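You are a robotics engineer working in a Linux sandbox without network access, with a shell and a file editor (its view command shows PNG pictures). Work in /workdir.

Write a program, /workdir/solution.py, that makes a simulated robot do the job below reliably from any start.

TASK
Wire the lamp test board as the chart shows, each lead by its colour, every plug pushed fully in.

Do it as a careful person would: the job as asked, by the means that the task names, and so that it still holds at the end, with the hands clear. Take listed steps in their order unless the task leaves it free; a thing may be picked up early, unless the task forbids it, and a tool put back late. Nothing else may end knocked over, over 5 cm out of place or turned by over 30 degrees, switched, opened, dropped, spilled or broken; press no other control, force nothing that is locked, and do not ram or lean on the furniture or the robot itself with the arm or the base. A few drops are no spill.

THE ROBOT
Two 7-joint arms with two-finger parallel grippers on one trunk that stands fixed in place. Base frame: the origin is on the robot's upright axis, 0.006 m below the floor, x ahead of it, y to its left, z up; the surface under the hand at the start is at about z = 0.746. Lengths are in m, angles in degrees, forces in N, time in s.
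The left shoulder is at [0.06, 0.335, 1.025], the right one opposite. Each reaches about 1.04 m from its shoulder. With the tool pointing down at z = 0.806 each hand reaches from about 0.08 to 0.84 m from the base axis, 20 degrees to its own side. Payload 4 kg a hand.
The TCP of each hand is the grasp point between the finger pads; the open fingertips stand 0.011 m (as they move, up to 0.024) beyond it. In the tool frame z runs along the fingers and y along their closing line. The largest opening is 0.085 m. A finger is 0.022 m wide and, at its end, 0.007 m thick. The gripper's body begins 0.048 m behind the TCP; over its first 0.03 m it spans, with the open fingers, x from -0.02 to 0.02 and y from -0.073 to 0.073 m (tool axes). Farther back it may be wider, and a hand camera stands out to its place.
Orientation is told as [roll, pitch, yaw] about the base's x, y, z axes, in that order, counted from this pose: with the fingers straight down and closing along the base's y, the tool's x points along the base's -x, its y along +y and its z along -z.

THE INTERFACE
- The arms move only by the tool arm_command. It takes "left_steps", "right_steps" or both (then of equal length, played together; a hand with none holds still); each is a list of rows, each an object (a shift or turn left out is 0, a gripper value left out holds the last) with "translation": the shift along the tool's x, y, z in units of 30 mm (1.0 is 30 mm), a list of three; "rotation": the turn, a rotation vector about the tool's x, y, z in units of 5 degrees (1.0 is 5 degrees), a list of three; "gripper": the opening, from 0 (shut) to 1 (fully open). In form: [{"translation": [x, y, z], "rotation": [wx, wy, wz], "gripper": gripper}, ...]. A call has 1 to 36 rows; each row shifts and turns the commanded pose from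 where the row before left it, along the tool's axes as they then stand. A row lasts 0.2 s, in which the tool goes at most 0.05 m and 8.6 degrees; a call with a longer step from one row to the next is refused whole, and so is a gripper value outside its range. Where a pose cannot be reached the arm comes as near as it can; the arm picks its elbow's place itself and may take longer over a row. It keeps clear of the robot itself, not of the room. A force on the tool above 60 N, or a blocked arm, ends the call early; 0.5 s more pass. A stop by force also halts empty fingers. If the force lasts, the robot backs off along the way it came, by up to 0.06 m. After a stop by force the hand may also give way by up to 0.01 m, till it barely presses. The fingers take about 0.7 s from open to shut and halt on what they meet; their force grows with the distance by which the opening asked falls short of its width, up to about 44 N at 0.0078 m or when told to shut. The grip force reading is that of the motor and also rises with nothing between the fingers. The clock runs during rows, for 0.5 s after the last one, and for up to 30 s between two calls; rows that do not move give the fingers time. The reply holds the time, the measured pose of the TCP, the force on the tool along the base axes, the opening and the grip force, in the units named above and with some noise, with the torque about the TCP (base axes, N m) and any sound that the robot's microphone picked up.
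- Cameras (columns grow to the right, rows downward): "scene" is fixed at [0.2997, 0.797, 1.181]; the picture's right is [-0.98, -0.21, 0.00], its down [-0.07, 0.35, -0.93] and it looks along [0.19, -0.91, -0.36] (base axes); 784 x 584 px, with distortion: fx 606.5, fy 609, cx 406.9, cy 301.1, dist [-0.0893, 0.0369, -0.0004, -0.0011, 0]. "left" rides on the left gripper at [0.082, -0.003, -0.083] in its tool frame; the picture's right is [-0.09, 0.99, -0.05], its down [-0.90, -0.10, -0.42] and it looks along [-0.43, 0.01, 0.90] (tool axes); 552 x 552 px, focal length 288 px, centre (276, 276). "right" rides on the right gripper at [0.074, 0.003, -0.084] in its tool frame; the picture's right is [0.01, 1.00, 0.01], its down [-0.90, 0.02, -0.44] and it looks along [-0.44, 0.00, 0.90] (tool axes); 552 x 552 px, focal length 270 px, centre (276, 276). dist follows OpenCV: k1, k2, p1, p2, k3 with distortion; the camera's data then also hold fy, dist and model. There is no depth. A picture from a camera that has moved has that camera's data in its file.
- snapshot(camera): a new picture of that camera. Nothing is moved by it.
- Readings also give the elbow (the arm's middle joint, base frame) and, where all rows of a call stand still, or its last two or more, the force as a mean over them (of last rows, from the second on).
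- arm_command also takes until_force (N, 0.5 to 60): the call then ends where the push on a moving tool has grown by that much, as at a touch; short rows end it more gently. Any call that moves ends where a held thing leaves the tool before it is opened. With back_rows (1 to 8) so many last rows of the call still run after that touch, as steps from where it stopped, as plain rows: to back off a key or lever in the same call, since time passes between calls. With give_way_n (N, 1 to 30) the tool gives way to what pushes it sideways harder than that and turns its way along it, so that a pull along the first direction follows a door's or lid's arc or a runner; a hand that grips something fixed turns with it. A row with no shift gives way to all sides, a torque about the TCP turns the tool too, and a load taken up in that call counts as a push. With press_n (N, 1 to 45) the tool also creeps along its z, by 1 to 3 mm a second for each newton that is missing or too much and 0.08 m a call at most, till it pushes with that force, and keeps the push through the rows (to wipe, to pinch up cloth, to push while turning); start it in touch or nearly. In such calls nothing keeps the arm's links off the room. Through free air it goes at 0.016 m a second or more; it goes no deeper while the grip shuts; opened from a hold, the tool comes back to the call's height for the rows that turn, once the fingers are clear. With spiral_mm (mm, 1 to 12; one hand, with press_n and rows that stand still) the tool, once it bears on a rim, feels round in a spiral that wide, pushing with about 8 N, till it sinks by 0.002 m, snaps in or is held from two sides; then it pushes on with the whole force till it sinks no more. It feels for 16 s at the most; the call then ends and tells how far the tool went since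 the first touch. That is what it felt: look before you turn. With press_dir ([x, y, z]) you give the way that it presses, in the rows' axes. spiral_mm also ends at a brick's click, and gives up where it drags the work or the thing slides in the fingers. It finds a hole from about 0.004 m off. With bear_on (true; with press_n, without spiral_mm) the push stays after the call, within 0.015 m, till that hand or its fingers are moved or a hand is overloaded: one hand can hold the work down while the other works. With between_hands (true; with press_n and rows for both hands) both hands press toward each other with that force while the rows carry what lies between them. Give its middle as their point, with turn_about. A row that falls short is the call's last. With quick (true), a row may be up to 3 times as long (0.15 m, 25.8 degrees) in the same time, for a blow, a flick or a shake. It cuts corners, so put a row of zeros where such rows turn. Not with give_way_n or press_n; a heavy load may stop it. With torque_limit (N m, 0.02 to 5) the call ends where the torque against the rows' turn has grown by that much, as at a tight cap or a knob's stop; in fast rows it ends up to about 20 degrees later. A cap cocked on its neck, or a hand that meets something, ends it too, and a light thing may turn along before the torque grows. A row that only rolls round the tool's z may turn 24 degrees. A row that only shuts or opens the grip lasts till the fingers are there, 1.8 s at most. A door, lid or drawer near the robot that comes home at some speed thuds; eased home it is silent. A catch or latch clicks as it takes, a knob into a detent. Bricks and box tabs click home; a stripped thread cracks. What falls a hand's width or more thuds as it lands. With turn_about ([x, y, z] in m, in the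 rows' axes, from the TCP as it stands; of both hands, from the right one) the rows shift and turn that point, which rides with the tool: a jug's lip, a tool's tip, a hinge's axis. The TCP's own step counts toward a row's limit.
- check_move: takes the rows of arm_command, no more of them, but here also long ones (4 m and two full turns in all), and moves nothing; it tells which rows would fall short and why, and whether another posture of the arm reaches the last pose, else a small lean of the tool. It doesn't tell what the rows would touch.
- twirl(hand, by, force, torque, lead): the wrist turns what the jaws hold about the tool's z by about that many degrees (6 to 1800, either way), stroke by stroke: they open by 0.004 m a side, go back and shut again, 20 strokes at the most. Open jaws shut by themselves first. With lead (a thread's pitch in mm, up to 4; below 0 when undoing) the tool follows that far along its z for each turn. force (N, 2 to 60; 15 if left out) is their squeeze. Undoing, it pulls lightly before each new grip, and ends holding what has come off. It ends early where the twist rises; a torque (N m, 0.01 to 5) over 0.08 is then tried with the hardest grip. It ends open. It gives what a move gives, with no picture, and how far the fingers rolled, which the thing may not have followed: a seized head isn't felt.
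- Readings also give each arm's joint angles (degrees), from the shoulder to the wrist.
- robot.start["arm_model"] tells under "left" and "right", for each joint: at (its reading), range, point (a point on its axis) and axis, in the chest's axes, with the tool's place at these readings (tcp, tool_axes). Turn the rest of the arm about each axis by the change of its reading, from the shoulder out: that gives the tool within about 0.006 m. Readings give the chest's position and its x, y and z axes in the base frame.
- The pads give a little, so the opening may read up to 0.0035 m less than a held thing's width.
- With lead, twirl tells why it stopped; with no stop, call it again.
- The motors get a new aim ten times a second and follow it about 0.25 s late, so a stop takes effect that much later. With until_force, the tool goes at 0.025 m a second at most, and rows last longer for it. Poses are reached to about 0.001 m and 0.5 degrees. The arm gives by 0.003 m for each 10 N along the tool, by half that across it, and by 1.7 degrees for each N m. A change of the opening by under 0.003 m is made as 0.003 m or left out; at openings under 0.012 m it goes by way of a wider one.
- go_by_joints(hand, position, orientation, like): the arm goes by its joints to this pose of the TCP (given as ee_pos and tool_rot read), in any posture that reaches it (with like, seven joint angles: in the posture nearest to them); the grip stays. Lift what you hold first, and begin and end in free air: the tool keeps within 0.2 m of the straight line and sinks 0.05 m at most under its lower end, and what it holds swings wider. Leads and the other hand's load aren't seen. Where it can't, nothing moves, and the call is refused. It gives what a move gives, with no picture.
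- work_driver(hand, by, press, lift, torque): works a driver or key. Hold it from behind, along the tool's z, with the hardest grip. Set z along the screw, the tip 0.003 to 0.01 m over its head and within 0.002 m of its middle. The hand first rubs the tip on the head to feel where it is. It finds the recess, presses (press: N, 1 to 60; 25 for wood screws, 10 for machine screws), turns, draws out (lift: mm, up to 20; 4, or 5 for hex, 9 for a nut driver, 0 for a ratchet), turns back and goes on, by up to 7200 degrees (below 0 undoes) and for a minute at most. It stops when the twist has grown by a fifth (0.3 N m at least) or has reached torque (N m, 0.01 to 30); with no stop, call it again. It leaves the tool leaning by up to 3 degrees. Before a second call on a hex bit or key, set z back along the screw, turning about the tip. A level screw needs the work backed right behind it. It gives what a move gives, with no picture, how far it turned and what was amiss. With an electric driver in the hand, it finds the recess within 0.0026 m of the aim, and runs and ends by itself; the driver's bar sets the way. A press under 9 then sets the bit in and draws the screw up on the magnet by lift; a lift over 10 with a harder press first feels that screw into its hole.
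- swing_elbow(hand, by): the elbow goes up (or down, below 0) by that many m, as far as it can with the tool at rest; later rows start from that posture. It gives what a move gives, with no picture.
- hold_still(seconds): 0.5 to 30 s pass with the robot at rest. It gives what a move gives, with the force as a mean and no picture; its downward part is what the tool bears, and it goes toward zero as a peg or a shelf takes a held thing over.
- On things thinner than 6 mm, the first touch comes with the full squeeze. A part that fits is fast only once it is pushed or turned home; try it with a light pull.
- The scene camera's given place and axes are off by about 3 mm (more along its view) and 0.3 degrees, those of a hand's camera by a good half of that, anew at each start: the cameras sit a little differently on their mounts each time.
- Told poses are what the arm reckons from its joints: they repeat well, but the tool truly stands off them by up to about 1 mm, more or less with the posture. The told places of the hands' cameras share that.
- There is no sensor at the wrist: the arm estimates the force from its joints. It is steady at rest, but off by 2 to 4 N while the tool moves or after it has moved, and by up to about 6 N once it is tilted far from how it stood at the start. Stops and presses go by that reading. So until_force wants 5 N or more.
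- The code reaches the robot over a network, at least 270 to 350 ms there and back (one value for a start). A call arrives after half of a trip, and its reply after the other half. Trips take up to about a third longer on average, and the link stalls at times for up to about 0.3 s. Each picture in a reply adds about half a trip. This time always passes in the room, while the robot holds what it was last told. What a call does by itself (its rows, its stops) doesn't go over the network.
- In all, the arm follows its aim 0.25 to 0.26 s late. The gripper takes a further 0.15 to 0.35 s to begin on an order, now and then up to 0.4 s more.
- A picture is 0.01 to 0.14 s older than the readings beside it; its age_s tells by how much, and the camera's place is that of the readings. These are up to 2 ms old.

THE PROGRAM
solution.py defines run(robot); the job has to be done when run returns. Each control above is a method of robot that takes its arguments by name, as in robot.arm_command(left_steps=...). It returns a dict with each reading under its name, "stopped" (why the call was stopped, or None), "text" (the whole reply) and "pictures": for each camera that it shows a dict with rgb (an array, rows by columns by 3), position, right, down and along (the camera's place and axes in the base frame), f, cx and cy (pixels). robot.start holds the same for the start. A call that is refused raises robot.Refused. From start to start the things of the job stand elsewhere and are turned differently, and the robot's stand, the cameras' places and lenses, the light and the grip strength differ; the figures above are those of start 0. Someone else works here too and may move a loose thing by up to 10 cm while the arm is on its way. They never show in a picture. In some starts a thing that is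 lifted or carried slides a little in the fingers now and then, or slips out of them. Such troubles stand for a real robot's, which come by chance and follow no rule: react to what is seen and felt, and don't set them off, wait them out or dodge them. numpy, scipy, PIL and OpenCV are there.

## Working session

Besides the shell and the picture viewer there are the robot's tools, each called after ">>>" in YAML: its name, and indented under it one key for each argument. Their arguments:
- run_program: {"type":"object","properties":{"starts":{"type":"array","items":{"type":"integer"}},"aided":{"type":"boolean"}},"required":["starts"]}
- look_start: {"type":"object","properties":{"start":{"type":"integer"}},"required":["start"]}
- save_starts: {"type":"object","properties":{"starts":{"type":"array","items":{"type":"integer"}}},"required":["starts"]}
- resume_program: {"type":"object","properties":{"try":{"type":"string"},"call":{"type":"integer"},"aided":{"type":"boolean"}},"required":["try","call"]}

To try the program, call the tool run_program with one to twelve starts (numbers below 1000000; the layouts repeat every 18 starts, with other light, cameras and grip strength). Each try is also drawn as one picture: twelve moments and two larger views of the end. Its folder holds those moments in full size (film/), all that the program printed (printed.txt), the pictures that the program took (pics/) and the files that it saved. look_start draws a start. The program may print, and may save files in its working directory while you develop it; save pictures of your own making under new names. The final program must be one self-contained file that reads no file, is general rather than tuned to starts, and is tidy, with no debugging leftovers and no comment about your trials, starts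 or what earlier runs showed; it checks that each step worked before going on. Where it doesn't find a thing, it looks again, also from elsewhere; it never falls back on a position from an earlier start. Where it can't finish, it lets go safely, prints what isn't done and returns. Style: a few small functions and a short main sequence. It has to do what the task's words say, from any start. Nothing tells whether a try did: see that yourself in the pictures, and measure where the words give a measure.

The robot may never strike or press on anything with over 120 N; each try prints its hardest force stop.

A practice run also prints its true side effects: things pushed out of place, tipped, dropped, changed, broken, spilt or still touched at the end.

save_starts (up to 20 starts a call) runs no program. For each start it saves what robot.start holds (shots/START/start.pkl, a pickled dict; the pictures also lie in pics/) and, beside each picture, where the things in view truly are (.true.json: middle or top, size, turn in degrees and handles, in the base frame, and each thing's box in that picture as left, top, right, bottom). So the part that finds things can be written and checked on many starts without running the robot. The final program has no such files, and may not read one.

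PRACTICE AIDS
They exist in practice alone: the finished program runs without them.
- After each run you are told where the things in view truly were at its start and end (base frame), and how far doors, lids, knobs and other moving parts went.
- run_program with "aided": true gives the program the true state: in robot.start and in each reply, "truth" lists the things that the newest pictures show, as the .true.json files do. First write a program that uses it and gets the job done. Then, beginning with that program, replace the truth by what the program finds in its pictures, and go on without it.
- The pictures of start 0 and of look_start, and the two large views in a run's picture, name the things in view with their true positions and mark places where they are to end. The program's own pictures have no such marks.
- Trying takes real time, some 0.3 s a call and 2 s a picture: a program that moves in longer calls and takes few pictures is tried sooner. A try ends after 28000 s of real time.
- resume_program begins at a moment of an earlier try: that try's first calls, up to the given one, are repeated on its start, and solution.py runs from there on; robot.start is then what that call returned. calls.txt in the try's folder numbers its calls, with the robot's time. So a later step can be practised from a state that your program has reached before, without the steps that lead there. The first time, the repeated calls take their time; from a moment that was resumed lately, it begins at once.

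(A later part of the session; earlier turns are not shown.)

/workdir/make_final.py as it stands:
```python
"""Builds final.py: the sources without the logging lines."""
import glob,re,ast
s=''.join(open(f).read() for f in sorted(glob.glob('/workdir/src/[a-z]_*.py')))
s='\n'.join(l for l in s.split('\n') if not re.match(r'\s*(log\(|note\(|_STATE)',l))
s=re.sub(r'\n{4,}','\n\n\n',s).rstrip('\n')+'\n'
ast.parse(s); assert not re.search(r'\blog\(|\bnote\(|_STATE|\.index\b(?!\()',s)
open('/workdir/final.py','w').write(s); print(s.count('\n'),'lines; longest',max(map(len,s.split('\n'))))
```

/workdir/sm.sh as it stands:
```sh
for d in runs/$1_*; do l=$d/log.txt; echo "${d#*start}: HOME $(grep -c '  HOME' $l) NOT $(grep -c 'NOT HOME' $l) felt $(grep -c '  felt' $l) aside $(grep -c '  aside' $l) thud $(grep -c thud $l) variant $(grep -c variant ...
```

>>> run_program:
  starts: [108,109,111,112,114,115,116,117,119,120,122,123]

```text
start 108: the program ran to its end; ended at 1820 s after 808 calls; force stops 0; side effects: none; picture: runs/027_start108/film.png
truly, at the start (base frame, m): red lead middle [0.385, 0.305, 0.749]; red plug middle [0.481, 0.29, 0.752], turned -122.0 degrees; red plug middle [0.465, 0.248, 0.752], turned -101.0 degrees; green lead middle [0.405, 0.223, 0.752]; green plug middle [0.493, 0.165, 0.752], turned -136.0 degrees; green plug middle [0.438, 0.133, 0.752], turned -136.0 degrees; white lead middle [0.426, 0.131, 0.749]; white plug middle [0.514, 0.086, 0.752], turned -130.0 degrees; white plug middle [0.484, 0.051, 0.752], turned -130.0 degrees; yellow lead middle [0.376, -0.035, 0.75]; yellow plug middle [0.473, -0.007, 0.752], turned -84.0 degrees; yellow plug middle [0.47, -0.046, 0.752], turned -81.0 degrees; purple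 lead middle [0.365, -0.087, 0.75]; purple plug middle [0.462, -0.1, 0.752], turned -112.0 degrees; purple plug middle [0.447, -0.144, 0.752], turned -112.0 degrees; orange lead middle [0.357, -0.198, 0.749]
truly, at the end (base frame, m): red lead middle [0.487, 0.054, 0.765]; red plug middle [0.575, 0.112, 0.783], turned -92.0 degrees; red plug middle [0.572, -0.011, 0.783], turned -81.0 degrees; green lead middle [0.484, 0.171, 0.766]; green plug middle [0.579, 0.194, 0.783], turned -92.0 degrees; green plug middle [0.576, 0.153, 0.783], turned -92.0 degrees; white lead middle [0.483, -0.028, 0.763]; white plug middle [0.573, 0.03, 0.783], turned -91.0 degrees; white plug middle [0.569, -0.094, 0.783], turned -92.0 degrees; yellow lead middle [0.482, 0.017, 0.766]; yellow plug middle [0.573, 0.071, 0.783], turned -91.0 degrees; yellow plug middle [0.57, -0.053, 0.783], turned -92.0 degrees; purple lead middle [0.472, -0.214, 0.767]; purple plug middle [0.567, -0.176, 0.783], turned -91.0 degrees; purple plug middle [0.564, -0.259, 0.783], turned -92.0 degrees; orange lead middle [0.469, -0.324, 0.765]
the fingers did not shut on the yellow plug alone
the lead is caught

start 109: the program ran to its end; ended at 1607 s after 727 calls; force stops 0; side effects: none; picture: runs/027_start109/film.png
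truly, at the start (base frame, m): red lead middle [0.542, 0.192, 0.744]; red plug middle [0.655, 0.171, 0.747], turned -116.0 degrees; red plug middle [0.567, 0.09, 0.747], turned -130.0 degrees; green lead middle [0.502, 0.119, 0.747]; green plug middle [0.588, 0.047, 0.748], turned -125.0 degrees; green plug middle [0.48, 0.02, 0.747], turned -169.0 degrees; white lead middle [0.435, -0.011, 0.744]; white plug middle [0.519, -0.055, 0.747], turned -134.0 degrees; white plug middle [0.511, -0.071, 0.747], turned -114.0 degrees; yellow lead middle [0.452, -0.159, 0.744]; yellow plug middle [0.545, -0.112, 0.747], turned -77.0 degrees; yellow plug middle [0.548, -0.189, 0.747], turned -91.0 degrees; purple lead middle [0.404, -0.225, 0.744]; purple plug middle [0.493, -0.273, 0.747], turned -131.0 degrees; purple plug middle [0.474, -0.276, 0.747], turned -114.0 degrees; orange lead middle [0.368, -0.377, 0.744]
truly, at the end (base frame, m): red lead middle [0.534, -0.046, 0.761]; red plug middle [0.636, -0.02, 0.778], turned -107.0 degrees; red plug middle [0.6, -0.136, 0.778], turned -107.0 degrees; green lead middle [0.568, 0.074, 0.761]; green plug middle [0.659, 0.058, 0.778], turned -107.0 degrees; green plug middle [0.648, 0.019, 0.778], turned -107.0 degrees; white lead middle [0.506, -0.13, 0.764]; white plug middle [0.612, -0.097, 0.778], turned -107.0 degrees; white plug middle [0.576, -0.213, 0.778], turned -108.0 degrees; yellow lead middle [0.527, -0.074, 0.766]; yellow plug middle [0.623, -0.058, 0.778], turned -107.0 degrees; yellow plug middle [0.586, -0.174, 0.778], turned -107.0 degrees; purple lead middle [0.45, -0.317, 0.76]; purple plug middle [0.551, -0.291, 0.778], turned -107.0 degrees; purple plug middle [0.527, -0.368, 0.778], turned -107.0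 degrees; orange lead middle [0.424, -0.386, 0.761]
the fingers came down on something

start 111: the program ran to its end; ended at 2001 s after 855 calls; force stops 0; side effects: none; picture: runs/027_start111/film.png
truly, at the start (base frame, m): red lead middle [0.454, 0.457, 0.739]; red plug middle [0.551, 0.528, 0.742], turned -65.0 degrees; red plug middle [0.538, 0.386, 0.742], turned -98.0 degrees; green lead middle [0.428, 0.275, 0.739]; green plug middle [0.534, 0.274, 0.742], turned -98.0 degrees; green plug middle [0.506, 0.224, 0.742], turned -108.0 degrees; white lead middle [0.449, 0.333, 0.739]; white plug middle [0.532, 0.331, 0.742], turned -123.0 degrees; white plug middle [0.551, 0.301, 0.742], turned -97.0 degrees; yellow lead middle [0.465, 0.139, 0.739]; yellow plug middle [0.549, 0.173, 0.742], turned -99.0 degrees; yellow plug middle [0.57, 0.129, 0.742], turned -84.0 degrees; purple lead middle [0.462, 0.043, 0.739]; purple plug middle [0.566, 0.091, 0.742], turned -73.0 degrees; purple plug middle [0.532, 0.039, 0.742], turned -42.0 degrees; orange lead middle [0.446, -0.083, 0.739]
truly, at the end (base frame, m): red lead middle [0.506, 0.289, 0.755]; red plug middle [0.589, 0.358, 0.774], turned -83.0 degrees; red plug middle [0.604, 0.235, 0.774], turned -83.0 degrees; green lead middle [0.489, 0.41, 0.754]; green plug middle [0.579, 0.44, 0.773], turned -83.0 degrees; green plug middle [0.584, 0.399, 0.773], turned -83.0 degrees; white lead middle [0.516, 0.203, 0.756]; white plug middle [0.598, 0.276, 0.773], turned -83.0 degrees; white plug middle [0.613, 0.153, 0.773], turned -83.0 degrees; yellow lead middle [0.512, 0.243, 0.755]; yellow plug middle [0.594, 0.317, 0.773], turned -83.0 degrees; yellow plug middle [0.609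, 0.194, 0.773], turned -84.0 degrees; purple lead middle [0.535, 0.024, 0.755]; purple plug middle [0.623, 0.07, 0.773], turned -83.0 degrees; purple plug middle [0.633, -0.012, 0.773], turned -83.0 degrees; orange lead middle [0.547, -0.081, 0.755]
the pin did not find its socket
the green plug did not snap in

start 112: the program ran to its end; ended at 1702 s after 728 calls; force stops 0; side effects: none; picture: runs/027_start112/film.png
truly, at the start (base frame, m): red lead middle [0.624, 0.28, 0.743]; red plug middle [0.719, 0.24, 0.747], turned -129.0 degrees; red plug middle [0.671, 0.191, 0.747], turned -137.0 degrees; green lead middle [0.494, 0.168, 0.743]; green plug middle [0.57, 0.118, 0.747], turned -152.0 degrees; green plug middle [0.559, 0.095, 0.747], turned -139.0 degrees; white lead middle [0.36, 0.023, 0.743]; white plug middle [0.452, 0.015, 0.747], turned -107.0 degrees; white plug middle [0.442, -0.044, 0.747], turned -109.0 degrees; yellow lead middle [0.391, -0.093, 0.743]; yellow plug middle [0.49, -0.087, 0.747], turned -101.0 degrees; yellow plug middle [0.481, -0.133, 0.747], turned -101.0 degrees; purple lead middle [0.441, -0.181, 0.743]; purple plug middle [0.537, -0.149, 0.747], turned -80.0 degrees; purple plug middle [0.537, -0.192, 0.747], turned -84.0 degrees; orange lead middle [0.286, -0.315, 0.743]
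truly, at the end (base frame, m): red lead middle [0.517, 0.007, 0.76]; red plug middle [0.621, 0.043, 0.778], turned -105.0 degrees; red plug middle [0.588, -0.075, 0.778], turned -106.0 degrees; green lead middle [0.546, 0.117, 0.76]; green plug middle [0.643, 0.122, 0.778], turned -106.0 degrees; green plug middle [0.632, 0.083, 0.778], turned -106.0 degrees; white lead middle [0.5, -0.059, 0.763]; white plug middle [0.598, -0.035, 0.778], turned -106.0 degrees; white plug middle [0.565, -0.153, 0.778], turned -106.0 degrees; yellow lead middle [0.507, -0.029, 0.759]; yellow plug middle [0.61, 0.004, 0.778], turned -105.0 degrees; yellow plug middle [0.576, -0.114, 0.778], turned -106.0 degrees; purple lead middle [0.44, -0.26, 0.765]; purple plug middle [0.543, -0.232, 0.778], turned -105.0 degrees; purple plug middle [0.522, -0.311, 0.778], turned -105.0 degrees; orange lead middle [0.42, -0.331, 0.761]

start 114: the program ran to its end; ended at 1775 s after 831 calls; force stops 0; side effects: none; picture: runs/027_start114/film.png
truly, at the start (base frame, m): red lead middle [0.293, 0.311, 0.743]; red plug middle [0.363, 0.364, 0.747], turned -84.0 degrees; red plug middle [0.383, 0.354, 0.747], turned -50.0 degrees; green lead middle [0.409, 0.239, 0.747]; green plug middle [0.442, 0.349, 0.747], turned -44.0 degrees; green plug middle [0.524, 0.212, 0.747], turned -103.0 degrees; white lead middle [0.385, 0.179, 0.745]; white plug middle [0.466, 0.2, 0.747], turned -107.0 degrees; white plug middle [0.488, 0.173, 0.747], turned -85.0 degrees; yellow lead middle [0.445, 0.131, 0.745]; yellow plug middle [0.54, 0.092, 0.747], turned -125.0 degrees; yellow plug middle [0.513, 0.073, 0.747], turned -113.0 degrees; purple lead middle [0.419, -0.068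, 0.743]; purple plug middle [0.502, -0.014, 0.747], turned -59.0 degrees; purple plug middle [0.506, -0.038, 0.747], turned -58.0 degrees; orange lead middle [0.34, -0.057, 0.743]
truly, at the end (base frame, m): red lead middle [0.473, 0.176, 0.758]; red plug middle [0.554, 0.132, 0.777], turned -85.0 degrees; red plug middle [0.544, 0.25, 0.776], turned -85.0 degrees; green lead middle [0.452, 0.289, 0.761]; green plug middle [0.54, 0.289, 0.776], turned -86.0 degrees; green plug middle [0.537, 0.328, 0.776], turned -85.0 degrees; white lead middle [0.467, 0.104, 0.761]; white plug middle [0.551, 0.171, 0.777], turned -85.0 degrees; white plug middle [0.561, 0.054, 0.777], turned -85.0 degrees; yellow lead middle [0.463, 0.143, 0.759]; yellow plug middle [0.547, 0.211, 0.776], turned -85.0 degrees; yellow plug middle [0.558, 0.093, 0.777], turned -85.0 degrees; purple lead middle [0.478, -0.07, 0.759]; purple plug middle [0.566, -0.025, 0.776], turned -85.0 degrees; purple plug middle [0.574, -0.104, 0.776], turned -85.0 degrees; orange lead middle [0.49, -0.172, 0.76]
no red plug could be taken

start 115: the program ran to its end; ended at 1570 s after 704 calls; force stops 0; side effects: none; picture: runs/027_start115/film.png
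truly, at the start (base frame, m): red lead middle [0.457, 0.274, 0.75]; red plug middle [0.51, 0.377, 0.75], turned -40.0 degrees; red plug middle [0.548, 0.29, 0.751], turned -58.0 degrees; green lead middle [0.443, 0.237, 0.747]; green plug middle [0.536, 0.22, 0.751], turned -130.0 degrees; green plug middle [0.51, 0.154, 0.75], turned -127.0 degrees; white lead middle [0.436, 0.077, 0.747]; white plug middle [0.523, 0.111, 0.75], turned -89.0 degrees; white plug middle [0.539, 0.058, 0.75], turned -90.0 degrees; yellow lead middle [0.395, -0.047, 0.747]; yellow plug middle [0.471, -0.002, 0.75], turned -80.0 degrees; yellow plug middle [0.504, -0.056, 0.75], turned -87.0 degrees; purple lead middle [0.363, -0.07, 0.749]; purple plug middle [0.431, -0.095, 0.754], turned -141.0 degrees; purple plug middle [0.462, -0.115, 0.75], turned -100.0 degrees; orange lead middle [0.343, -0.193, 0.747]
truly, at the end (base frame, m): red lead middle [0.512, 0.048, 0.763]; red plug middle [0.604, 0.108, 0.781], turned -93.0 degrees; red plug middle [0.599, -0.012, 0.781], turned -93.0 degrees; green lead middle [0.515, 0.169, 0.763]; green plug middle [0.61, 0.188, 0.781], turned -93.0 degrees; green plug middle [0.607, 0.148, 0.781], turned -93.0 degrees; white lead middle [0.545, -0.018, 0.822]; white plug middle [0.601, 0.028, 0.781], turned -93.0 degrees; white plug middle [0.594, -0.092, 0.781], turned -93.0 degrees; yellow lead middle [0.508, 0.015, 0.765]; yellow plug middle [0.602, 0.068, 0.781], turned -93.0 degrees; yellow plug middle [0.596, -0.051, 0.781], turned -93.0 degrees; purple lead middle [0.496, -0.206, 0.764]; purple plug middle [0.591, -0.172, 0.781], turned -93.0 degrees; purple plug middle [0.587, -0.251, 0.781], turned -93.0 degrees; orange lead middle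 [0.491, -0.299, 0.763]

start 116: the program ran to its end; ended at 1528 s after 707 calls; force stops 0; side effects: none; picture: runs/027_start116/film.png
truly, at the start (base frame, m): red lead middle [0.473, 0.269, 0.751]; red plug middle [0.583, 0.28, 0.754], turned -94.0 degrees; red plug middle [0.542, 0.199, 0.754], turned -113.0 degrees; green lead middle [0.472, 0.052, 0.751]; green plug middle [0.556, 0.102, 0.754], turned -65.0 degrees; green plug middle [0.563, 0.077, 0.754], turned -64.0 degrees; white lead middle [0.441, -0.015, 0.751]; white plug middle [0.533, 0.021, 0.754], turned -82.0 degrees; white plug middle [0.539, -0.024, 0.754], turned -82.0 degrees; yellow lead middle [0.469, -0.065, 0.753]; yellow plug middle [0.549, -0.13, 0.754], turned -139.0 degrees; yellow plug middle [0.525, -0.133, 0.754], turned -121.0 degrees; purple lead middle [0.388, -0.148, 0.751]; purple plug middle [0.494, -0.159, 0.754], turned -89.0 degrees; purple plug middle [0.444, -0.229, 0.754], turned -126.0 degrees; orange lead middle [0.441, -0.294, 0.751]
truly, at the end (base frame, m): red lead middle [0.546, 0.078, 0.767]; red plug middle [0.646, 0.122, 0.785], turned -100.0 degrees; red plug middle [0.624, 0.002, 0.785], turned -101.0 degrees; green lead middle [0.565, 0.197, 0.768]; green plug middle [0.662, 0.202, 0.785], turned -101.0 degrees; green plug middle [0.654, 0.162, 0.785], turned -101.0 degrees; white lead middle [0.531, -0.002, 0.767]; white plug middle [0.631, 0.042, 0.785], turned -101.0 degrees; white plug middle [0.608, -0.079, 0.785], turned -101.0 degrees; yellow lead middle [0.538, 0.039, 0.768]; yellow plug middle [0.638, 0.082, 0.785], turned -100.0 degrees; yellow plug middle [0.616, -0.039, 0.785], turned -101.0 degrees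; purple lead middle [0.495, -0.177, 0.767]; purple plug middle [0.593, -0.159, 0.785], turned -100.0 degrees; purple plug middle [0.577, -0.239, 0.785], turned -101.0 degrees; orange lead middle [0.474, -0.283, 0.767]
the fingers did not shut on the blue plug alone

start 117: the program ran to its end; ended at 1842 s after 811 calls; force stops 0; side effects: none; picture: runs/027_start117/film.png
truly, at the start (base frame, m): red lead middle [0.425, 0.329, 0.744]; red plug middle [0.508, 0.376, 0.747], turned -95.0 degrees; red plug middle [0.528, 0.307, 0.747], turned -94.0 degrees; green lead middle [0.435, 0.255, 0.744]; green plug middle [0.534, 0.24, 0.747], turned -108.0 degrees; green plug middle [0.518, 0.219, 0.747], turned -103.0 degrees; white lead middle [0.413, 0.174, 0.744]; white plug middle [0.512, 0.153, 0.747], turned -112.0 degrees; white plug middle [0.491, 0.127, 0.747], turned -104.0 degrees; yellow lead middle [0.436, 0.098, 0.744]; yellow plug middle [0.535, 0.077, 0.747], turned -131.0 degrees; yellow plug middle [0.505, 0.042, 0.747], turned -131.0 degrees; purple lead middle [0.351, 0.03, 0.744]; purple plug middle [0.445, 0.002, 0.747], turned -119.0 degrees; purple plug middle [0.424, -0.035, 0.747], turned -122.0 degrees; orange lead middle [0.399, -0.066, 0.744]
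truly, at the end (base frame, m): red lead middle [0.475, 0.169, 0.762]; red plug middle [0.566, 0.229, 0.777], turned -91.0 degrees; red plug middle [0.564, 0.109, 0.777], turned -92.0 degrees; green lead middle [0.476, 0.289, 0.76]; green plug middle [0.569, 0.308, 0.777], turned -91.0 degrees; green plug middle [0.568, 0.269, 0.777], turned -91.0 degrees; white lead middle [0.475, 0.099, 0.762]; white plug middle [0.565, 0.149, 0.777], turned -91.0 degrees; white plug middle [0.562, 0.03, 0.778], turned -92.0 degrees; yellow lead middle [0.476, 0.119, 0.764]; yellow plug middle [0.566, 0.189, 0.777], turned -91.0 degrees; yellow plug middle [0.563, 0.07, 0.777], turned -92.0 degrees; purple lead middle [0.467, -0.087, 0.76]; purple plug middle [0.56, -0.05, 0.777], turned -91.0 degrees; purple plug middle [0.558, -0.13, 0.777], turned -92.0 degrees; orange lead middle [0.463, -0.188, 0.76]
the lead is caught

start 119: the program ran to its end; ended at 1509 s after 679 calls; force stops 0; side effects: none; picture: runs/027_start119/film.png
truly, at the start (base frame, m): red lead middle [0.448, 0.348, 0.745]; red plug middle [0.532, 0.315, 0.748], turned -133.0 degrees; red plug middle [0.517, 0.274, 0.748], turned -147.0 degrees; green lead middle [0.441, 0.231, 0.746]; green plug middle [0.521, 0.203, 0.748], turned -122.0 degrees; green plug middle [0.536, 0.207, 0.749], turned -124.0 degrees; white lead middle [0.499, 0.058, 0.746]; white plug middle [0.567, 0.108, 0.748], turned -44.0 degrees; white plug middle [0.599, 0.069, 0.748], turned -50.0 degrees; yellow lead middle [0.41, -0.038, 0.746]; yellow plug middle [0.503, -0.055, 0.749], turned -105.0 degrees; yellow plug middle [0.502, -0.033, 0.748], turned -80.0 degrees; purple lead middle [0.509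, 0.008, 0.745]; purple plug middle [0.6, -0.029, 0.748], turned -125.0 degrees; purple plug middle [0.574, -0.066, 0.748], turned -126.0 degrees; orange lead middle [0.453, -0.174, 0.745]
truly, at the end (base frame, m): red lead middle [0.574, 0.135, 0.764]; red plug middle [0.672, 0.193, 0.778], turned -99.0 degrees; red plug middle [0.652, 0.074, 0.779], turned -100.0 degrees; green lead middle [0.594, 0.249, 0.762]; green plug middle [0.678, 0.233, 0.778], turned -100.0 degrees; green plug middle [0.685, 0.272, 0.778], turned -99.0 degrees; white lead middle [0.567, 0.085, 0.76]; white plug middle [0.658, 0.114, 0.778], turned -99.0 degrees; white plug middle [0.638, -0.005, 0.778], turned -100.0 degrees; yellow lead middle [0.577, 0.105, 0.763]; yellow plug middle [0.645, 0.035, 0.778], turned -100.0 degrees; yellow plug middle [0.665, 0.153, 0.778], turned -99.0 degrees; purple lead middle [0.527, -0.108, 0.761]; purple plug middle [0.625, -0.084, 0.778], turned -99.0 degrees; purple plug middle [0.612, -0.163, 0.778], turned -100.0 degrees; orange lead middle [0.509, -0.209, 0.761]

start 120: the program ran to its end; ended at 1713 s after 798 calls; force stops 0; side effects: none; picture: runs/027_start120/film.png
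truly, at the start (base frame, m): red lead middle [0.554, 0.34, 0.743]; red plug middle [0.624, 0.263, 0.746], turned -116.0 degrees; red plug middle [0.6, 0.285, 0.743], turned -112.0 degrees; green lead middle [0.518, 0.141, 0.74]; green plug middle [0.58, 0.22, 0.743], turned -54.0 degrees; green plug middle [0.614, 0.171, 0.743], turned -53.0 degrees; white lead middle [0.528, 0.036, 0.741]; white plug middle [0.606, 0.085, 0.743], turned -75.0 degrees; white plug middle [0.63, 0.055, 0.743], turned -70.0 degrees; yellow lead middle [0.538, -0.002, 0.741]; yellow plug middle [0.634, -0.038, 0.743], turned -120.0 degrees; yellow plug middle [0.615, -0.051, 0.743], turned -107.0 degrees; purple lead middle [0.446, -0.138, 0.741]; purple plug middle [0.535, -0.08, 0.743], turned -78.0 degrees; purple plug middle [0.542, -0.147, 0.743], turned -75.0 degrees; orange lead middle [0.52, -0.152, 0.74]
truly, at the end (base frame, m): red lead middle [0.611, 0.124, 0.756]; red plug middle [0.682, 0.053, 0.774], turned -96.0 degrees; red plug middle [0.693, 0.176, 0.774], turned -94.0 degrees; green lead middle [0.604, 0.25, 0.766]; green plug middle [0.7, 0.258, 0.774], turned -95.0 degrees; green plug middle [0.697, 0.217, 0.774], turned -95.0 degrees; white lead middle [0.592, 0.039, 0.76]; white plug middle [0.687, 0.094, 0.775], turned -84.0 degrees; white plug middle [0.677, -0.029, 0.774], turned -95.0 degrees; yellow lead middle [0.623, 0.107, 0.764]; yellow plug middle [0.69, 0.135, 0.774], turned -95.0 degrees; yellow plug middle [0.679, 0.012, 0.774], turned -95.0 degrees; purple lead middle [0.573, -0.147, 0.756]; purple plug middle [0.67, -0.111, 0.774], turned -95.0 degrees; purple plug middle [0.662, -0.193, 0.774], turned -95.0 degrees; orange lead middle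 [0.565, -0.247, 0.756]
the fingers did not shut on the blue plug alone

start 122: the program ran to its end; ended at 2925 s after 1347 calls; force stops 0; side effects: none; picture: runs/027_start122/film.png
truly, at the start (base frame, m): red lead middle [0.419, 0.5, 0.734]; red plug middle [0.521, 0.525, 0.738], turned -90.0 degrees; red plug middle [0.505, 0.463, 0.738], turned -79.0 degrees; green lead middle [0.457, 0.391, 0.734]; green plug middle [0.536, 0.44, 0.738], turned -71.0 degrees; green plug middle [0.554, 0.402, 0.738], turned -97.0 degrees; white lead middle [0.46, 0.27, 0.734]; white plug middle [0.529, 0.323, 0.738], turned -65.0 degrees; white plug middle [0.551, 0.315, 0.738], turned -48.0 degrees; yellow lead middle [0.42, 0.14, 0.734]; yellow plug middle [0.524, 0.179, 0.738], turned -76.0 degrees; yellow plug middle [0.491, 0.156, 0.738], turned -53.0 degrees; purple lead middle [0.525, 0.094, 0.737]; purple plug middle [0.615, 0.067, 0.738], turned -141.0 degrees; purple plug middle [0.594, 0.041, 0.738], turned -78.0 degrees; orange lead middle [0.412, 0.046, 0.734]
truly, at the end (base frame, m): red lead middle [0.512, 0.292, 0.75]; red plug middle [0.593, 0.362, 0.768], turned -81.0 degrees; red plug middle [0.611, 0.245, 0.768], turned -82.0 degrees; green lead middle [0.493, 0.409, 0.759]; green plug middle [0.581, 0.44, 0.767], turned -81.0 degrees; green plug middle [0.586, 0.401, 0.768], turned -82.0 degrees; white lead middle [0.523, 0.217, 0.75]; white plug middle [0.604, 0.284, 0.768], turned -81.0 degrees; white plug middle [0.621, 0.167, 0.768], turned -82.0 degrees; yellow lead middle [0.535, 0.24, 0.766]; yellow plug middle [0.615, 0.206, 0.768], turned 98.0 degrees; yellow plug middle [0.598, 0.323, 0.768], turned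 -81.0 degrees; purple lead middle [0.548, 0.056, 0.752]; purple plug middle [0.633, 0.089, 0.767], turned -82.0 degrees; purple plug middle [0.644, 0.01, 0.768], turned -82.0 degrees; orange lead middle [0.562, -0.063, 0.751]
no yellow plug could be taken
the yellow plug has slid too far in the fingers
no yellow plug could be taken
no yellow plug could be taken
the fingers came down on something
the lead is caught
the fingers did not shut on the yellow plug alone

start 123: the program ran to its end; ended at 1815 s after 800 calls; force stops 0; side effects: none; picture: runs/027_start123/film.png
truly, at the start (base frame, m): red lead middle [0.408, 0.42, 0.741]; red plug middle [0.476, 0.494, 0.744], turned -59.0 degrees; red plug middle [0.514, 0.42, 0.744], turned -73.0 degrees; green lead middle [0.457, 0.337, 0.741]; green plug middle [0.545, 0.278, 0.744], turned -107.0 degrees; green plug middle [0.494, 0.267, 0.744], turned -127.0 degrees; white lead middle [0.41, 0.184, 0.743]; white plug middle [0.496, 0.149, 0.745], turned -121.0 degrees; white plug middle [0.497, 0.194, 0.744], turned -70.0 degrees; yellow lead middle [0.393, 0.092, 0.741]; yellow plug middle [0.5, 0.129, 0.744], turned -82.0 degrees; yellow plug middle [0.47, 0.038, 0.744], turned -100.0 degrees; purple lead middle [0.431, -0.025, 0.742]; purple plug middle [0.511, 0.03, 0.744], turned -73.0 degrees; purple plug middle [0.525, -0.014, 0.744], turned -73.0 degrees; orange lead middle [0.368, -0.037, 0.743]
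truly, at the end (base frame, m): red lead middle [0.486, 0.211, 0.758]; red plug middle [0.569, 0.278, 0.774], turned -83.0 degrees; red plug middle [0.583, 0.162, 0.774], turned -83.0 degrees; green lead middle [0.472, 0.334, 0.757]; green plug middle [0.56, 0.356, 0.774], turned -83.0 degrees; green plug middle [0.565, 0.317, 0.774], turned -83.0 degrees; white lead middle [0.507, 0.134, 0.757]; white plug middle [0.593, 0.085, 0.774], turned -84.0 degrees; white plug middle [0.579, 0.201, 0.774], turned -82.0 degrees; yellow lead middle [0.493, 0.168, 0.757]; yellow plug middle [0.574, 0.24, 0.774], turned -83.0 degrees; yellow plug middle [0.589, 0.124, 0.774], turned -83.0 degrees; purple lead middle [0.516, -0.034, 0.766]; purple plug middle [0.612, -0.07, 0.774], turned 97.0 degrees; purple plug middle [0.602, 0.007, 0.774], turned 97.0 degrees; orange lead middle [0.528, -0.138, 0.757]
the lead is caught
```

```bash
cd /workdir && ls && sh sm.sh 027 2>&1 | tail -80
```

```text
build.sh
ed.py
final.py
gs.py
h1.py
h2.py
h3.py
h4.py
h5.py
h6.py
h7.py
kin.py
m1.py
m2.py
m3.py
m4.py
m5.py
m6.py
make_final.py
mkres.py
mont.py
names.py
off.py
p1.py
p2.py
p3.py
p4.py
p5.py
pics
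probe_base.py
runs
shots
sm.sh
solution.py
src
src_009
src_020
src_024
src_026
src_027
start0
t1.py
t10.py
t7.py
t8.py
t9.py
t_sock.py
u.py
v
vh.py
vm.py
vp.py
vs.py
zs.py
108: HOME 14 NOT 0 felt 1 aside 5 thud 0 variant 0 maxgap 0.9
109: HOME 14 NOT 0 felt 0 aside 4 thud 0 variant 0 maxgap 1.9
111: HOME 14 NOT 2 felt 3 aside 1 thud 0 variant 0 maxgap 0.4
112: HOME 14 NOT 0 felt 0 aside 3 thud 0 variant 0 maxgap 0.5
114: HOME 14 NOT 0 felt 2 aside 10 thud 0 variant 0 maxgap 1.2
115: HOME 14 NOT 0 felt 0 aside 3 thud 1 variant 0 maxgap 1.2
116: HOME 14 NOT 0 felt 1 aside 3 thud 0 variant 0 maxgap 0.7
117: HOME 14 NOT 0 felt 1 aside 5 thud 1 variant 0 maxgap 0.8
119: HOME 14 NOT 0 felt 0 aside 4 thud 0 variant 0 maxgap 0.4
120: HOME 14 NOT 0 felt 1 aside 7 thud 0 variant 0 maxgap 0.9
122: HOME 14 NOT 0 felt 0 aside 26 thud 1 variant 0 maxgap 1.3
123: HOME 14 NOT 0 felt 0 aside 6 thud 0 variant 0 maxgap 0.8
```

```bash
cd /workdir && python3 make_final.py && wc final.py && sed -n 1,420p final.py
```

```text
1341 lines; longest 120
 1341  8012 63985 final.py
"""Wires the lamp test board as its chart shows.

The hand cameras find the row of sockets, read the chart and map the leads. Each plug is then
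located in three pictures, taken where the fingers have room, measured in the hand and rocked
home till it snaps, while the other hand holds the board. A plug that can't be taken cleanly is
first moved to a free spot by its cord. Last, the whole row is looked over and put right.

Unless said otherwise, places are in the board's frame: the origin lies on the mat under the
middle of the socket row, x points into the board, y to the left and z up. Lengths are in m and
angles in degrees. A pose is a 4 x 4 matrix; a hand's pose is that of its fingertips.
"""
from collections import Counter, namedtuple
from contextlib import contextmanager, suppress
from functools import cached_property, lru_cache
from itertools import product

import cv2
import numpy as np
from scipy import ndimage
from scipy.optimize import least_squares
from scipy.sparse.csgraph import dijkstra
from scipy.spatial import cKDTree
from scipy.spatial.transform import Rotation

HUES = {"red": (335, 14), "orange": (14, 42), "yellow": (42, 85), "green": (100, 170),
        "blue": (195, 240), "purple": (248, 305)}
COLOURS = [*HUES, "white"]

# Nominal shapes of the board and the plugs; the measured socket spacing scales them.
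SOCKETS = 14
SPACING = 0.0413
SOCKET_HEIGHT = 0.037
FACE_HEIGHT = 0.076
HALF_BOARD = 0.305
HALF_LENGTH = 0.0135
HALF_WIDTH = 0.006
PIN = 0.014
BOOT = 0.010
ROUNDING = 0.0015
CORD = 0.3
CORD_RADIUS = 0.0023

# The robot.
FULL_OPENING = 0.085
FINGERTIP = 0.0238
HALF_FINGER = 0.011
FINGER_END = 0.007
# Way back from the fingertips, and the shut gripper's half sizes there.
GRIPPER_HULL = [(0, 0.011, 0.007), (0.035, 0.011, 0.018), (0.05, 0.018, 0.028), (0.07, 0.02, 0.046),
                (0.095, 0.02, 0.06), (0.115, 0.038, 0.05), (0.16, 0.045, 0.045)]
WRIST = 0.333
SHOULDER = [0.06, 0.335, 1.025]
OPEN_ROWS = 320
ELBOW_OUT = [-41, 34, -92, 107, 54, 68, 114]

HANGING = 0.36  # A lead that is held this high hangs clear of the others.
FIRMEST = 46  # N
MOST_GIVE = 0.036  # An arm that is kept much farther from its aim counts as blocked.

# The cells in which the leads on the mat are mapped.
MAT = np.mgrid[-0.3:0.14:0.002, -0.62:0.62:0.002, 0.006:0.007].transpose(1, 2, 3, 0)

Lead = namedtuple("Lead", "cells plugs")
Sight = namedtuple("Sight", "colour pictures plugs points own")
Grasp = namedtuple("Grasp", "cost pose opening target")


class Trouble(Exception):
    """A step did not work."""


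# ---------------------------------------------------------------- geometry

def frame(place=(0, 0, 0), turn=np.eye(3)):
    pose = np.eye(4)
    pose[:3, :3], pose[:3, 3] = turn, place
    return pose


def heading(yaw, rise=0.0, roll=0.0):
    """Axes whose x points toward yaw and rises by rise; takes arrays too."""
    angles = np.stack(np.broadcast_arrays(roll, np.negative(rise), yaw), -1)
    return Rotation.from_euler("xyz", angles, degrees=True).as_matrix()


def hand_pose(place, lean, yaw=0.0, roll=0.0):
    """Fingers down, with their tips swung toward yaw by lean."""
    return frame(place, heading(yaw, lean, roll) * [-1, 1, -1])


def shifted(pose, shift):
    return frame(shift) @ pose


def risen(pose, height):
    """The pose, drawn away from the board and up to at least that height."""
    climb = max(height - pose[2, 3], 0)
    return shifted(pose, [-np.clip(pose[0, 3] + 0.07, 0, climb / 2), 0, climb])


def backed(pose, way):
    """A hand's pose, drawn back along its fingers."""
    return pose @ frame([0, 0, -way])


def yaw_of(direction):
    return np.degrees(np.arctan2(direction[1], direction[0]))


def out_of(pose, points):
    return np.asarray(points) @ pose[:3, :3].T + pose[:3, 3]


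def into(pose, points):
    return (np.asarray(points) - pose[:3, 3]) @ pose[:3, :3]


def unit(vectors):
    return vectors / (np.linalg.norm(vectors, axis=-1, keepdims=True) + 1e-12)


def grid(*axes):
    return np.stack(np.meshgrid(*axes, indexing="ij"), -1)


def ramp(value, zero, one):
    return np.clip((value - zero) / (one - zero), 0, 1)


def wrapped(angle):
    return (angle + 180) % 360 - 180


def disc(size):
    return cv2.getStructuringElement(cv2.MORPH_ELLIPSE, (size, size))


class Picture:
    """A hand camera's picture, and the camera's pose in the frame that it is used in."""

    def __init__(self, data):
        self.rgb = data["rgb"].astype(np.float32)
        self.focal = data["f"]
        self.centre = np.array([data["cx"], data["cy"]]) - 0.5
        axes = np.column_stack([data["right"], data["down"], data["along"]])
        self.told = self.pose = frame(data["position"], Rotation.from_matrix(axes).as_matrix())

    def project(self, points):
        local = into(self.pose, points)
        return local[..., :2] / np.maximum(local[..., 2:], 1e-3) * self.focal + self.centre

    def meet(self, pixels, axis, level):
        """Where the pixels' rays meet the plane on which that coordinate has that level."""
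        flat = (pixels - self.centre) / self.focal
        rays = flat @ self.pose[:3, :2].T + self.pose[:3, 2]
        eye = self.pose[:3, 3]
        return eye + rays * ((level - eye[axis]) / (rays[..., axis, None] + 1e-12))

    def sample(self, layer, points, order=1, outside=0):
        pixels = self.project(points)
        return ndimage.map_coordinates(layer, [pixels[..., 1], pixels[..., 0]], order=order, cval=outside)

    @cached_property
    def shades(self):
        """Each pixel's index among the hues, its saturation and its brightness against the prevailing grey."""
        pixels = self.rgb[:OPEN_ROWS:4, ::4].reshape(-1, 3)
        tint = np.ptp(pixels, axis=1) / (pixels.max(1) + 1)
        grey = np.median(pixels[tint <= max(0.2, np.percentile(tint, 25))], axis=0) + 1
        smooth = cv2.GaussianBlur(self.rgb, (0, 0), 0.6)
        hue, saturation, value = cv2.split(cv2.cvtColor(smooth / grey, cv2.COLOR_RGB2HSV))
        index = np.select([(hue - low) % 360 < (high - low) % 360 for low, high in HUES.values()],
                          range(len(HUES)), -1)
        return index, np.minimum(saturation, cv2.cvtColor(smooth, cv2.COLOR_RGB2HSV)[..., 1]), value

    @cached_property
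    def layers(self):
        """For each lead colour, how surely each pixel shows a narrow thing of that colour, from 0 to 1."""
        index, saturation, value = self.shades
        wide = np.ones((65, 65), np.uint8)

        def narrow(layer):
            return cv2.morphologyEx(layer, cv2.MORPH_TOPHAT, wide)

        tinted = ramp(saturation, 0.09, 0.17)
        bright = ramp(narrow(value), 0.5, 1.7)
        glare = self.rgb.max(2) > 235
        pale, count = ndimage.label(glare & (tinted < 0.5))
        layers, free = {}, 1.0
        for i, name in enumerate(HUES):
            layer = np.maximum(ramp(narrow(saturation * value * (index == i)), 0.2, 1.1), bright * (index == i))
            layer = layer * tinted * free
            # Glare that the colour encloses belongs to it; a white cord that crosses it leads on outside.
            closed = cv2.morphologyEx(layer, cv2.MORPH_CLOSE, disc(13))
            enclosed = np.r_[1, ndimage.mean(closed, pale, np.arange(count) + 1)][pale] > 0.4
            washed_out = glare * enclosed * ramp(closed - layer, 0.5, 0.8)
            layers[name], free = np.maximum(layer, washed_out * free), free * (1 - washed_out)
        return {**layers, "white": bright * (1 - tinted) * free}

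    @cached_property
    def labels(self):
        """For each pixel the index of its lead colour, or -1."""
        layers = np.stack([self.layers[name] for name in COLOURS])
        return np.where(layers.max(0) > 0.45, layers.argmax(0), -1)


# ---------------------------------------------------------------- the hands

class Hand:
    """An arm with its gripper and camera. Until the board is found, it works in the base frame."""

    def __init__(self, robot, name, other=None):
        self.robot, self.name = robot, name
        self.side = 1 if name == "left" else -1
        self.readings = robot.start
        self.board = np.eye(4)
        self.mount_error = np.eye(4)
        self.aim = self.tcp()
        self.heard = other.heard if other else Counter()
        self.tried = np.empty((0, 3))
        self.other = other or Hand(robot, "right", self)

    def read(self, what):
        return np.array(self.readings[f"{self.name}_{what}"])

    def tcp(self):
        roll, pitch, yaw = self.read("tool_rot")
        return hand_pose(self.read("ee_pos"), -pitch, yaw, roll)

    def pose(self, aimed=False):
        return np.linalg.inv(self.board) @ (self.aim if aimed else self.tcp()) @ frame([0, 0, FINGERTIP])

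    def rows(self, poses, step, swing=7):
        """Rows that lead through the poses, and the TCP's pose after them."""
        rows, now = [], self.aim
        for pose in poses:
            goal = self.board @ pose @ frame([0, 0, -FINGERTIP])
            shift = goal[:3, 3] - now[:3, 3]
            turn = Rotation.from_matrix(now[:3, :3].T @ goal[:3, :3]).as_rotvec(degrees=True)
            count = int(max(np.linalg.norm(shift) / step, np.linalg.norm(turn) / swing)) + 1
            for i in range(count):
                axes = now[:3, :3] @ Rotation.from_rotvec(turn * i / count, degrees=True).as_matrix()
                rows.append({"translation": (shift @ axes / count / 0.03).tolist(),
                             "rotation": (turn / count / 5).tolist()})
            now = goal
        return rows, now

    def listen(self, reply):
        """Counts the plugs that are heard to snap in or to pop out, and passes the reply on."""
        lines = [line for line in reply["text"].splitlines() if line.startswith("heard")]
        self.heard.update(sound for line in lines for sound in ("snap", "pop") if sound in line)
        return reply

    def command(self, rows, **options):
        reply = self.robot.arm_command(**{f"{self.name}_steps": rows}, **options)
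        self.readings = self.other.readings = self.listen(reply)
        if reply["stopped"]:
            self.aim, self.other.aim = self.tcp(), self.other.tcp()

    def move(self, *poses, step=0.04, opening=None, **options):
        """Goes through the poses; tells whether it came to the last one."""
        rows, goal = self.rows(poses, step)
        if opening is not None:
            rows[0]["gripper"] = opening / FULL_OPENING
        for first in range(0, len(rows), 36):
            self.command(rows[first:first + 36], **options)
            if self.readings["stopped"]:
                break
        miss = np.linalg.inv(goal) @ self.tcp()
        turn = Rotation.from_matrix(miss[:3, :3]).as_rotvec()
        arrived = (not self.readings["stopped"] and np.linalg.norm(miss[:3, 3]) < 0.004
                   and np.linalg.norm(turn) < 0.06)
        # The joints stick a little, so the reading corrects the reckoned aim only in part.
        share = 0.3 if arrived else 1.0
        self.aim = goal @ frame(miss[:3, 3] * share, Rotation.from_rotvec(turn * share).as_matrix())
        return arrived

    def go(self, *poses, **options):
        if not self.move(*poses, **options) and (self.readings["stopped"] or not self.move(poses[-1], step=0.015)):
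            raise Trouble(f"the {self.name} hand did not arrive")

    def push_to(self, pose):
        """Aims at the pose, whatever holds the hand back."""
        rows, self.aim = self.rows([pose], 0.005)
        self.command(rows)

    def grip(self, opening):
        self.command([{"gripper": opening / FULL_OPENING}])
        return float(self.read("gripper_width"))

    def holding(self):
        return self.read("grip_force") > 10 and self.read("gripper_width") > 0.001

    def force(self):
        return self.read("ft_force") @ self.board[:3, :3]

    def reaches(self, *poses):
        rows, _ = self.rows(poses, 1.0, 360)
        return "fall short" not in self.robot.check_move(**{f"{self.name}_steps": rows})["text"]

    def strain(self, pose):
        """How far a pose lies outside the arm's easy reach; 0 inside it, about 1 at the limit."""
        told = self.board @ pose
        arm = out_of(told, [0, 0, -WRIST]) - np.multiply(SHOULDER, [1, self.side, 1])
        twist = wrapped(yaw_of(told[:3, 1]) - 90 - yaw_of(arm)) * self.side
        return max(0, (abs(np.linalg.norm(arm) - 0.485) - 0.18) / 0.04, (-twist - 55) / 20)

    def travel(self, pose, **options):
        """Goes to the pose on a way above the leads and, where need be, above the board."""
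        ends = self.pose(), pose
        height = 0.19 if max(end[0, 3] for end in ends) > -0.012 else 0.1
        return self.move(*(risen(end, height) for end in ends if end[2, 3] < height - 0.005), pose, **options)

    def park(self):
        """Goes aside into the elbow-out posture, in which the wrist can turn far."""
        place = [0.46, 0.5 * self.side, 1.05]
        if np.linalg.norm(self.read("ee_pos") - place) < 0.02:
            return
        if self.pose()[2, 3] < 0.17:
            self.move(risen(self.pose(), 0.22))
        self.readings = self.listen(self.robot.go_by_joints(hand=self.name, position=place, like=ELBOW_OUT,
                                                            orientation=[0, -15, 20 * self.side]))
        self.aim = self.tcp()

    def look(self):
        picture = Picture(self.listen(self.robot.snapshot(camera=self.name))["pictures"][self.name])
        picture.pose = np.linalg.inv(self.board) @ picture.told @ self.mount_error
        return picture


# ---------------------------------------------------------------- the board

def socket_spots(picture):
    """Pixels at the middles of round, brassy spots on a pale ground."""
    rgb = cv2.GaussianBlur(picture.rgb, (0, 0), 0.7)
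    spots = []
    for size in (41, 25, 15):
        ground = cv2.morphologyEx(rgb, cv2.MORPH_CLOSE, disc(size))
        shade = rgb / (ground + 1)
        count, blobs, boxes, middles = cv2.connectedComponentsWithStats(np.uint8(shade[..., 2] < 0.72))
        for i in range(1, count):
            x, y, w, h, area = boxes[i]
            if not (size / 3 < w <= size and 0.35 * w < h < 1.6 * w and area > 0.5 * w * h):
                continue
            inside = shade[y:y + h, x:x + w][blobs[y:y + h, x:x + w] == i]
            beside = rgb[y + h // 2].take([x - 3, x + w + 2], axis=0, mode="clip")
            brassy = np.percentile(inside[:, 0] - inside[:, 2], 80) > 0.15
            pale = beside.min() > 0.66 * max(beside.max(), ground[y + h // 2, x + w // 2].max())
            whole = min(x, y) > 0 and max(x + w, y + h) < len(rgb)
            if brassy and pale and whole and all(np.linalg.norm(middles[i] - spot) > 4 for spot in spots):
                spots.append(middles[i])
    return np.reshape(spots, (-1, 2))


def socket_places(scale):
    across = ((SOCKETS - 1) / 2 - np.arange(SOCKETS)) * SPACING
    return grid([0.0], across, [SOCKET_HEIGHT]).reshape(-1, 3) * scale


def fit_row(views):
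    """The board's pose in the base frame and its scale, if the views show the whole row."""
    best, found = 0, None
    for level in np.arange(0.75, 0.815, 0.001):
        points = np.vstack([picture.meet(spots, 2, level) for picture, spots in views])
        for left, right in product(points, repeat=2):
            span = left - right
            scale = np.linalg.norm(span) / (SPACING * (SOCKETS - 1))
            if not (0.88 < scale < 1.1 and span[1] > abs(span[0])):
                continue
            gaps = np.linalg.norm(np.linspace(left, right, SOCKETS)[:, None] - points, axis=2)
            score = (1 - 5 * gaps[gaps < 0.016]).sum() - 10 * abs(scale - 1)
            if (gaps.min(1) < 0.01).sum() >= SOCKETS - 2 and score > best:
                foot = (left + right) / 2 - [0, 0, SOCKET_HEIGHT * scale]
                best, found = score, (frame(foot, heading(np.degrees(np.arctan2(-span[0], span[1])))), scale)
    return found


def board_guesses(hands):
    """Looks for the board from one place after another, and yields its pose and scale where it is seen."""
    views = []
    for place, lean, yaw in [([0.44, 0.17, 1.0], 28, 5), ([0.42, 0.28, 1.04], 24, 10),
                             ([0.48, 0.14, 0.97], 32, -15), ([0.44, 0.34, 0.98], 30, 0)]:
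        for hand in reversed(hands):
            hand.board = hand.mount_error = np.eye(4)
            hand.move(hand_pose(np.multiply(place, [1, hand.side, 1]), lean, yaw * hand.side))
        for hand in hands:
            picture = hand.look()
            views.append((picture, socket_spots(picture)))
        found = fit_row(views[-4:])
        if found:
            yield found
            views.clear()


def calibrate(hand, scale):
    """Fits the board's pose, as this arm reckons it, and its camera's mounting; tells the scale, or None."""
    middle = np.clip(into(hand.board, [0.55, 0.2 * hand.side, 0])[1], -0.17, 0.17)
    views = []
    for x, y, z, lean, yaw, roll in [(-0.10, 0, 0.15, 25, 0, 0), (-0.08, 0.05, 0.11, 25, -35, 0),
                                     (-0.05, 0, 0.12, 5, 0, -15), (-0.05, 0, 0.08, 22, 0, 0),
                                     (-0.07, 0, 0.08, 42, 0, 0), (-0.08, -0.05, 0.11, 25, 35, 0)]:
        hand.move(hand_pose([x, middle + y * hand.side, z], lean, yaw * hand.side, roll * hand.side))
        picture = hand.look()
        views.append((picture, socket_spots(picture)))

    def model(change):
        return (hand.board @ frame(change[:3], heading(np.degrees(change[3]))), scale + change[4],
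                frame(change[5:8], Rotation.from_rotvec(change[8:]).as_matrix()))

    def misses(change):
        """For each spot, its way in pixels to the nearest socket of the model."""
        board, size, mount_error = model(change)
        ways = []
        for picture, spots in views:
            picture.pose = np.linalg.inv(board) @ picture.told @ mount_error
            sockets = picture.project(socket_places(size))
            ways.append(sockets[cKDTree(sockets).query(spots)[1]] - spots)
        return np.vstack(ways)

    change = np.zeros(11)
    for limit in (25, 5, 2):
```

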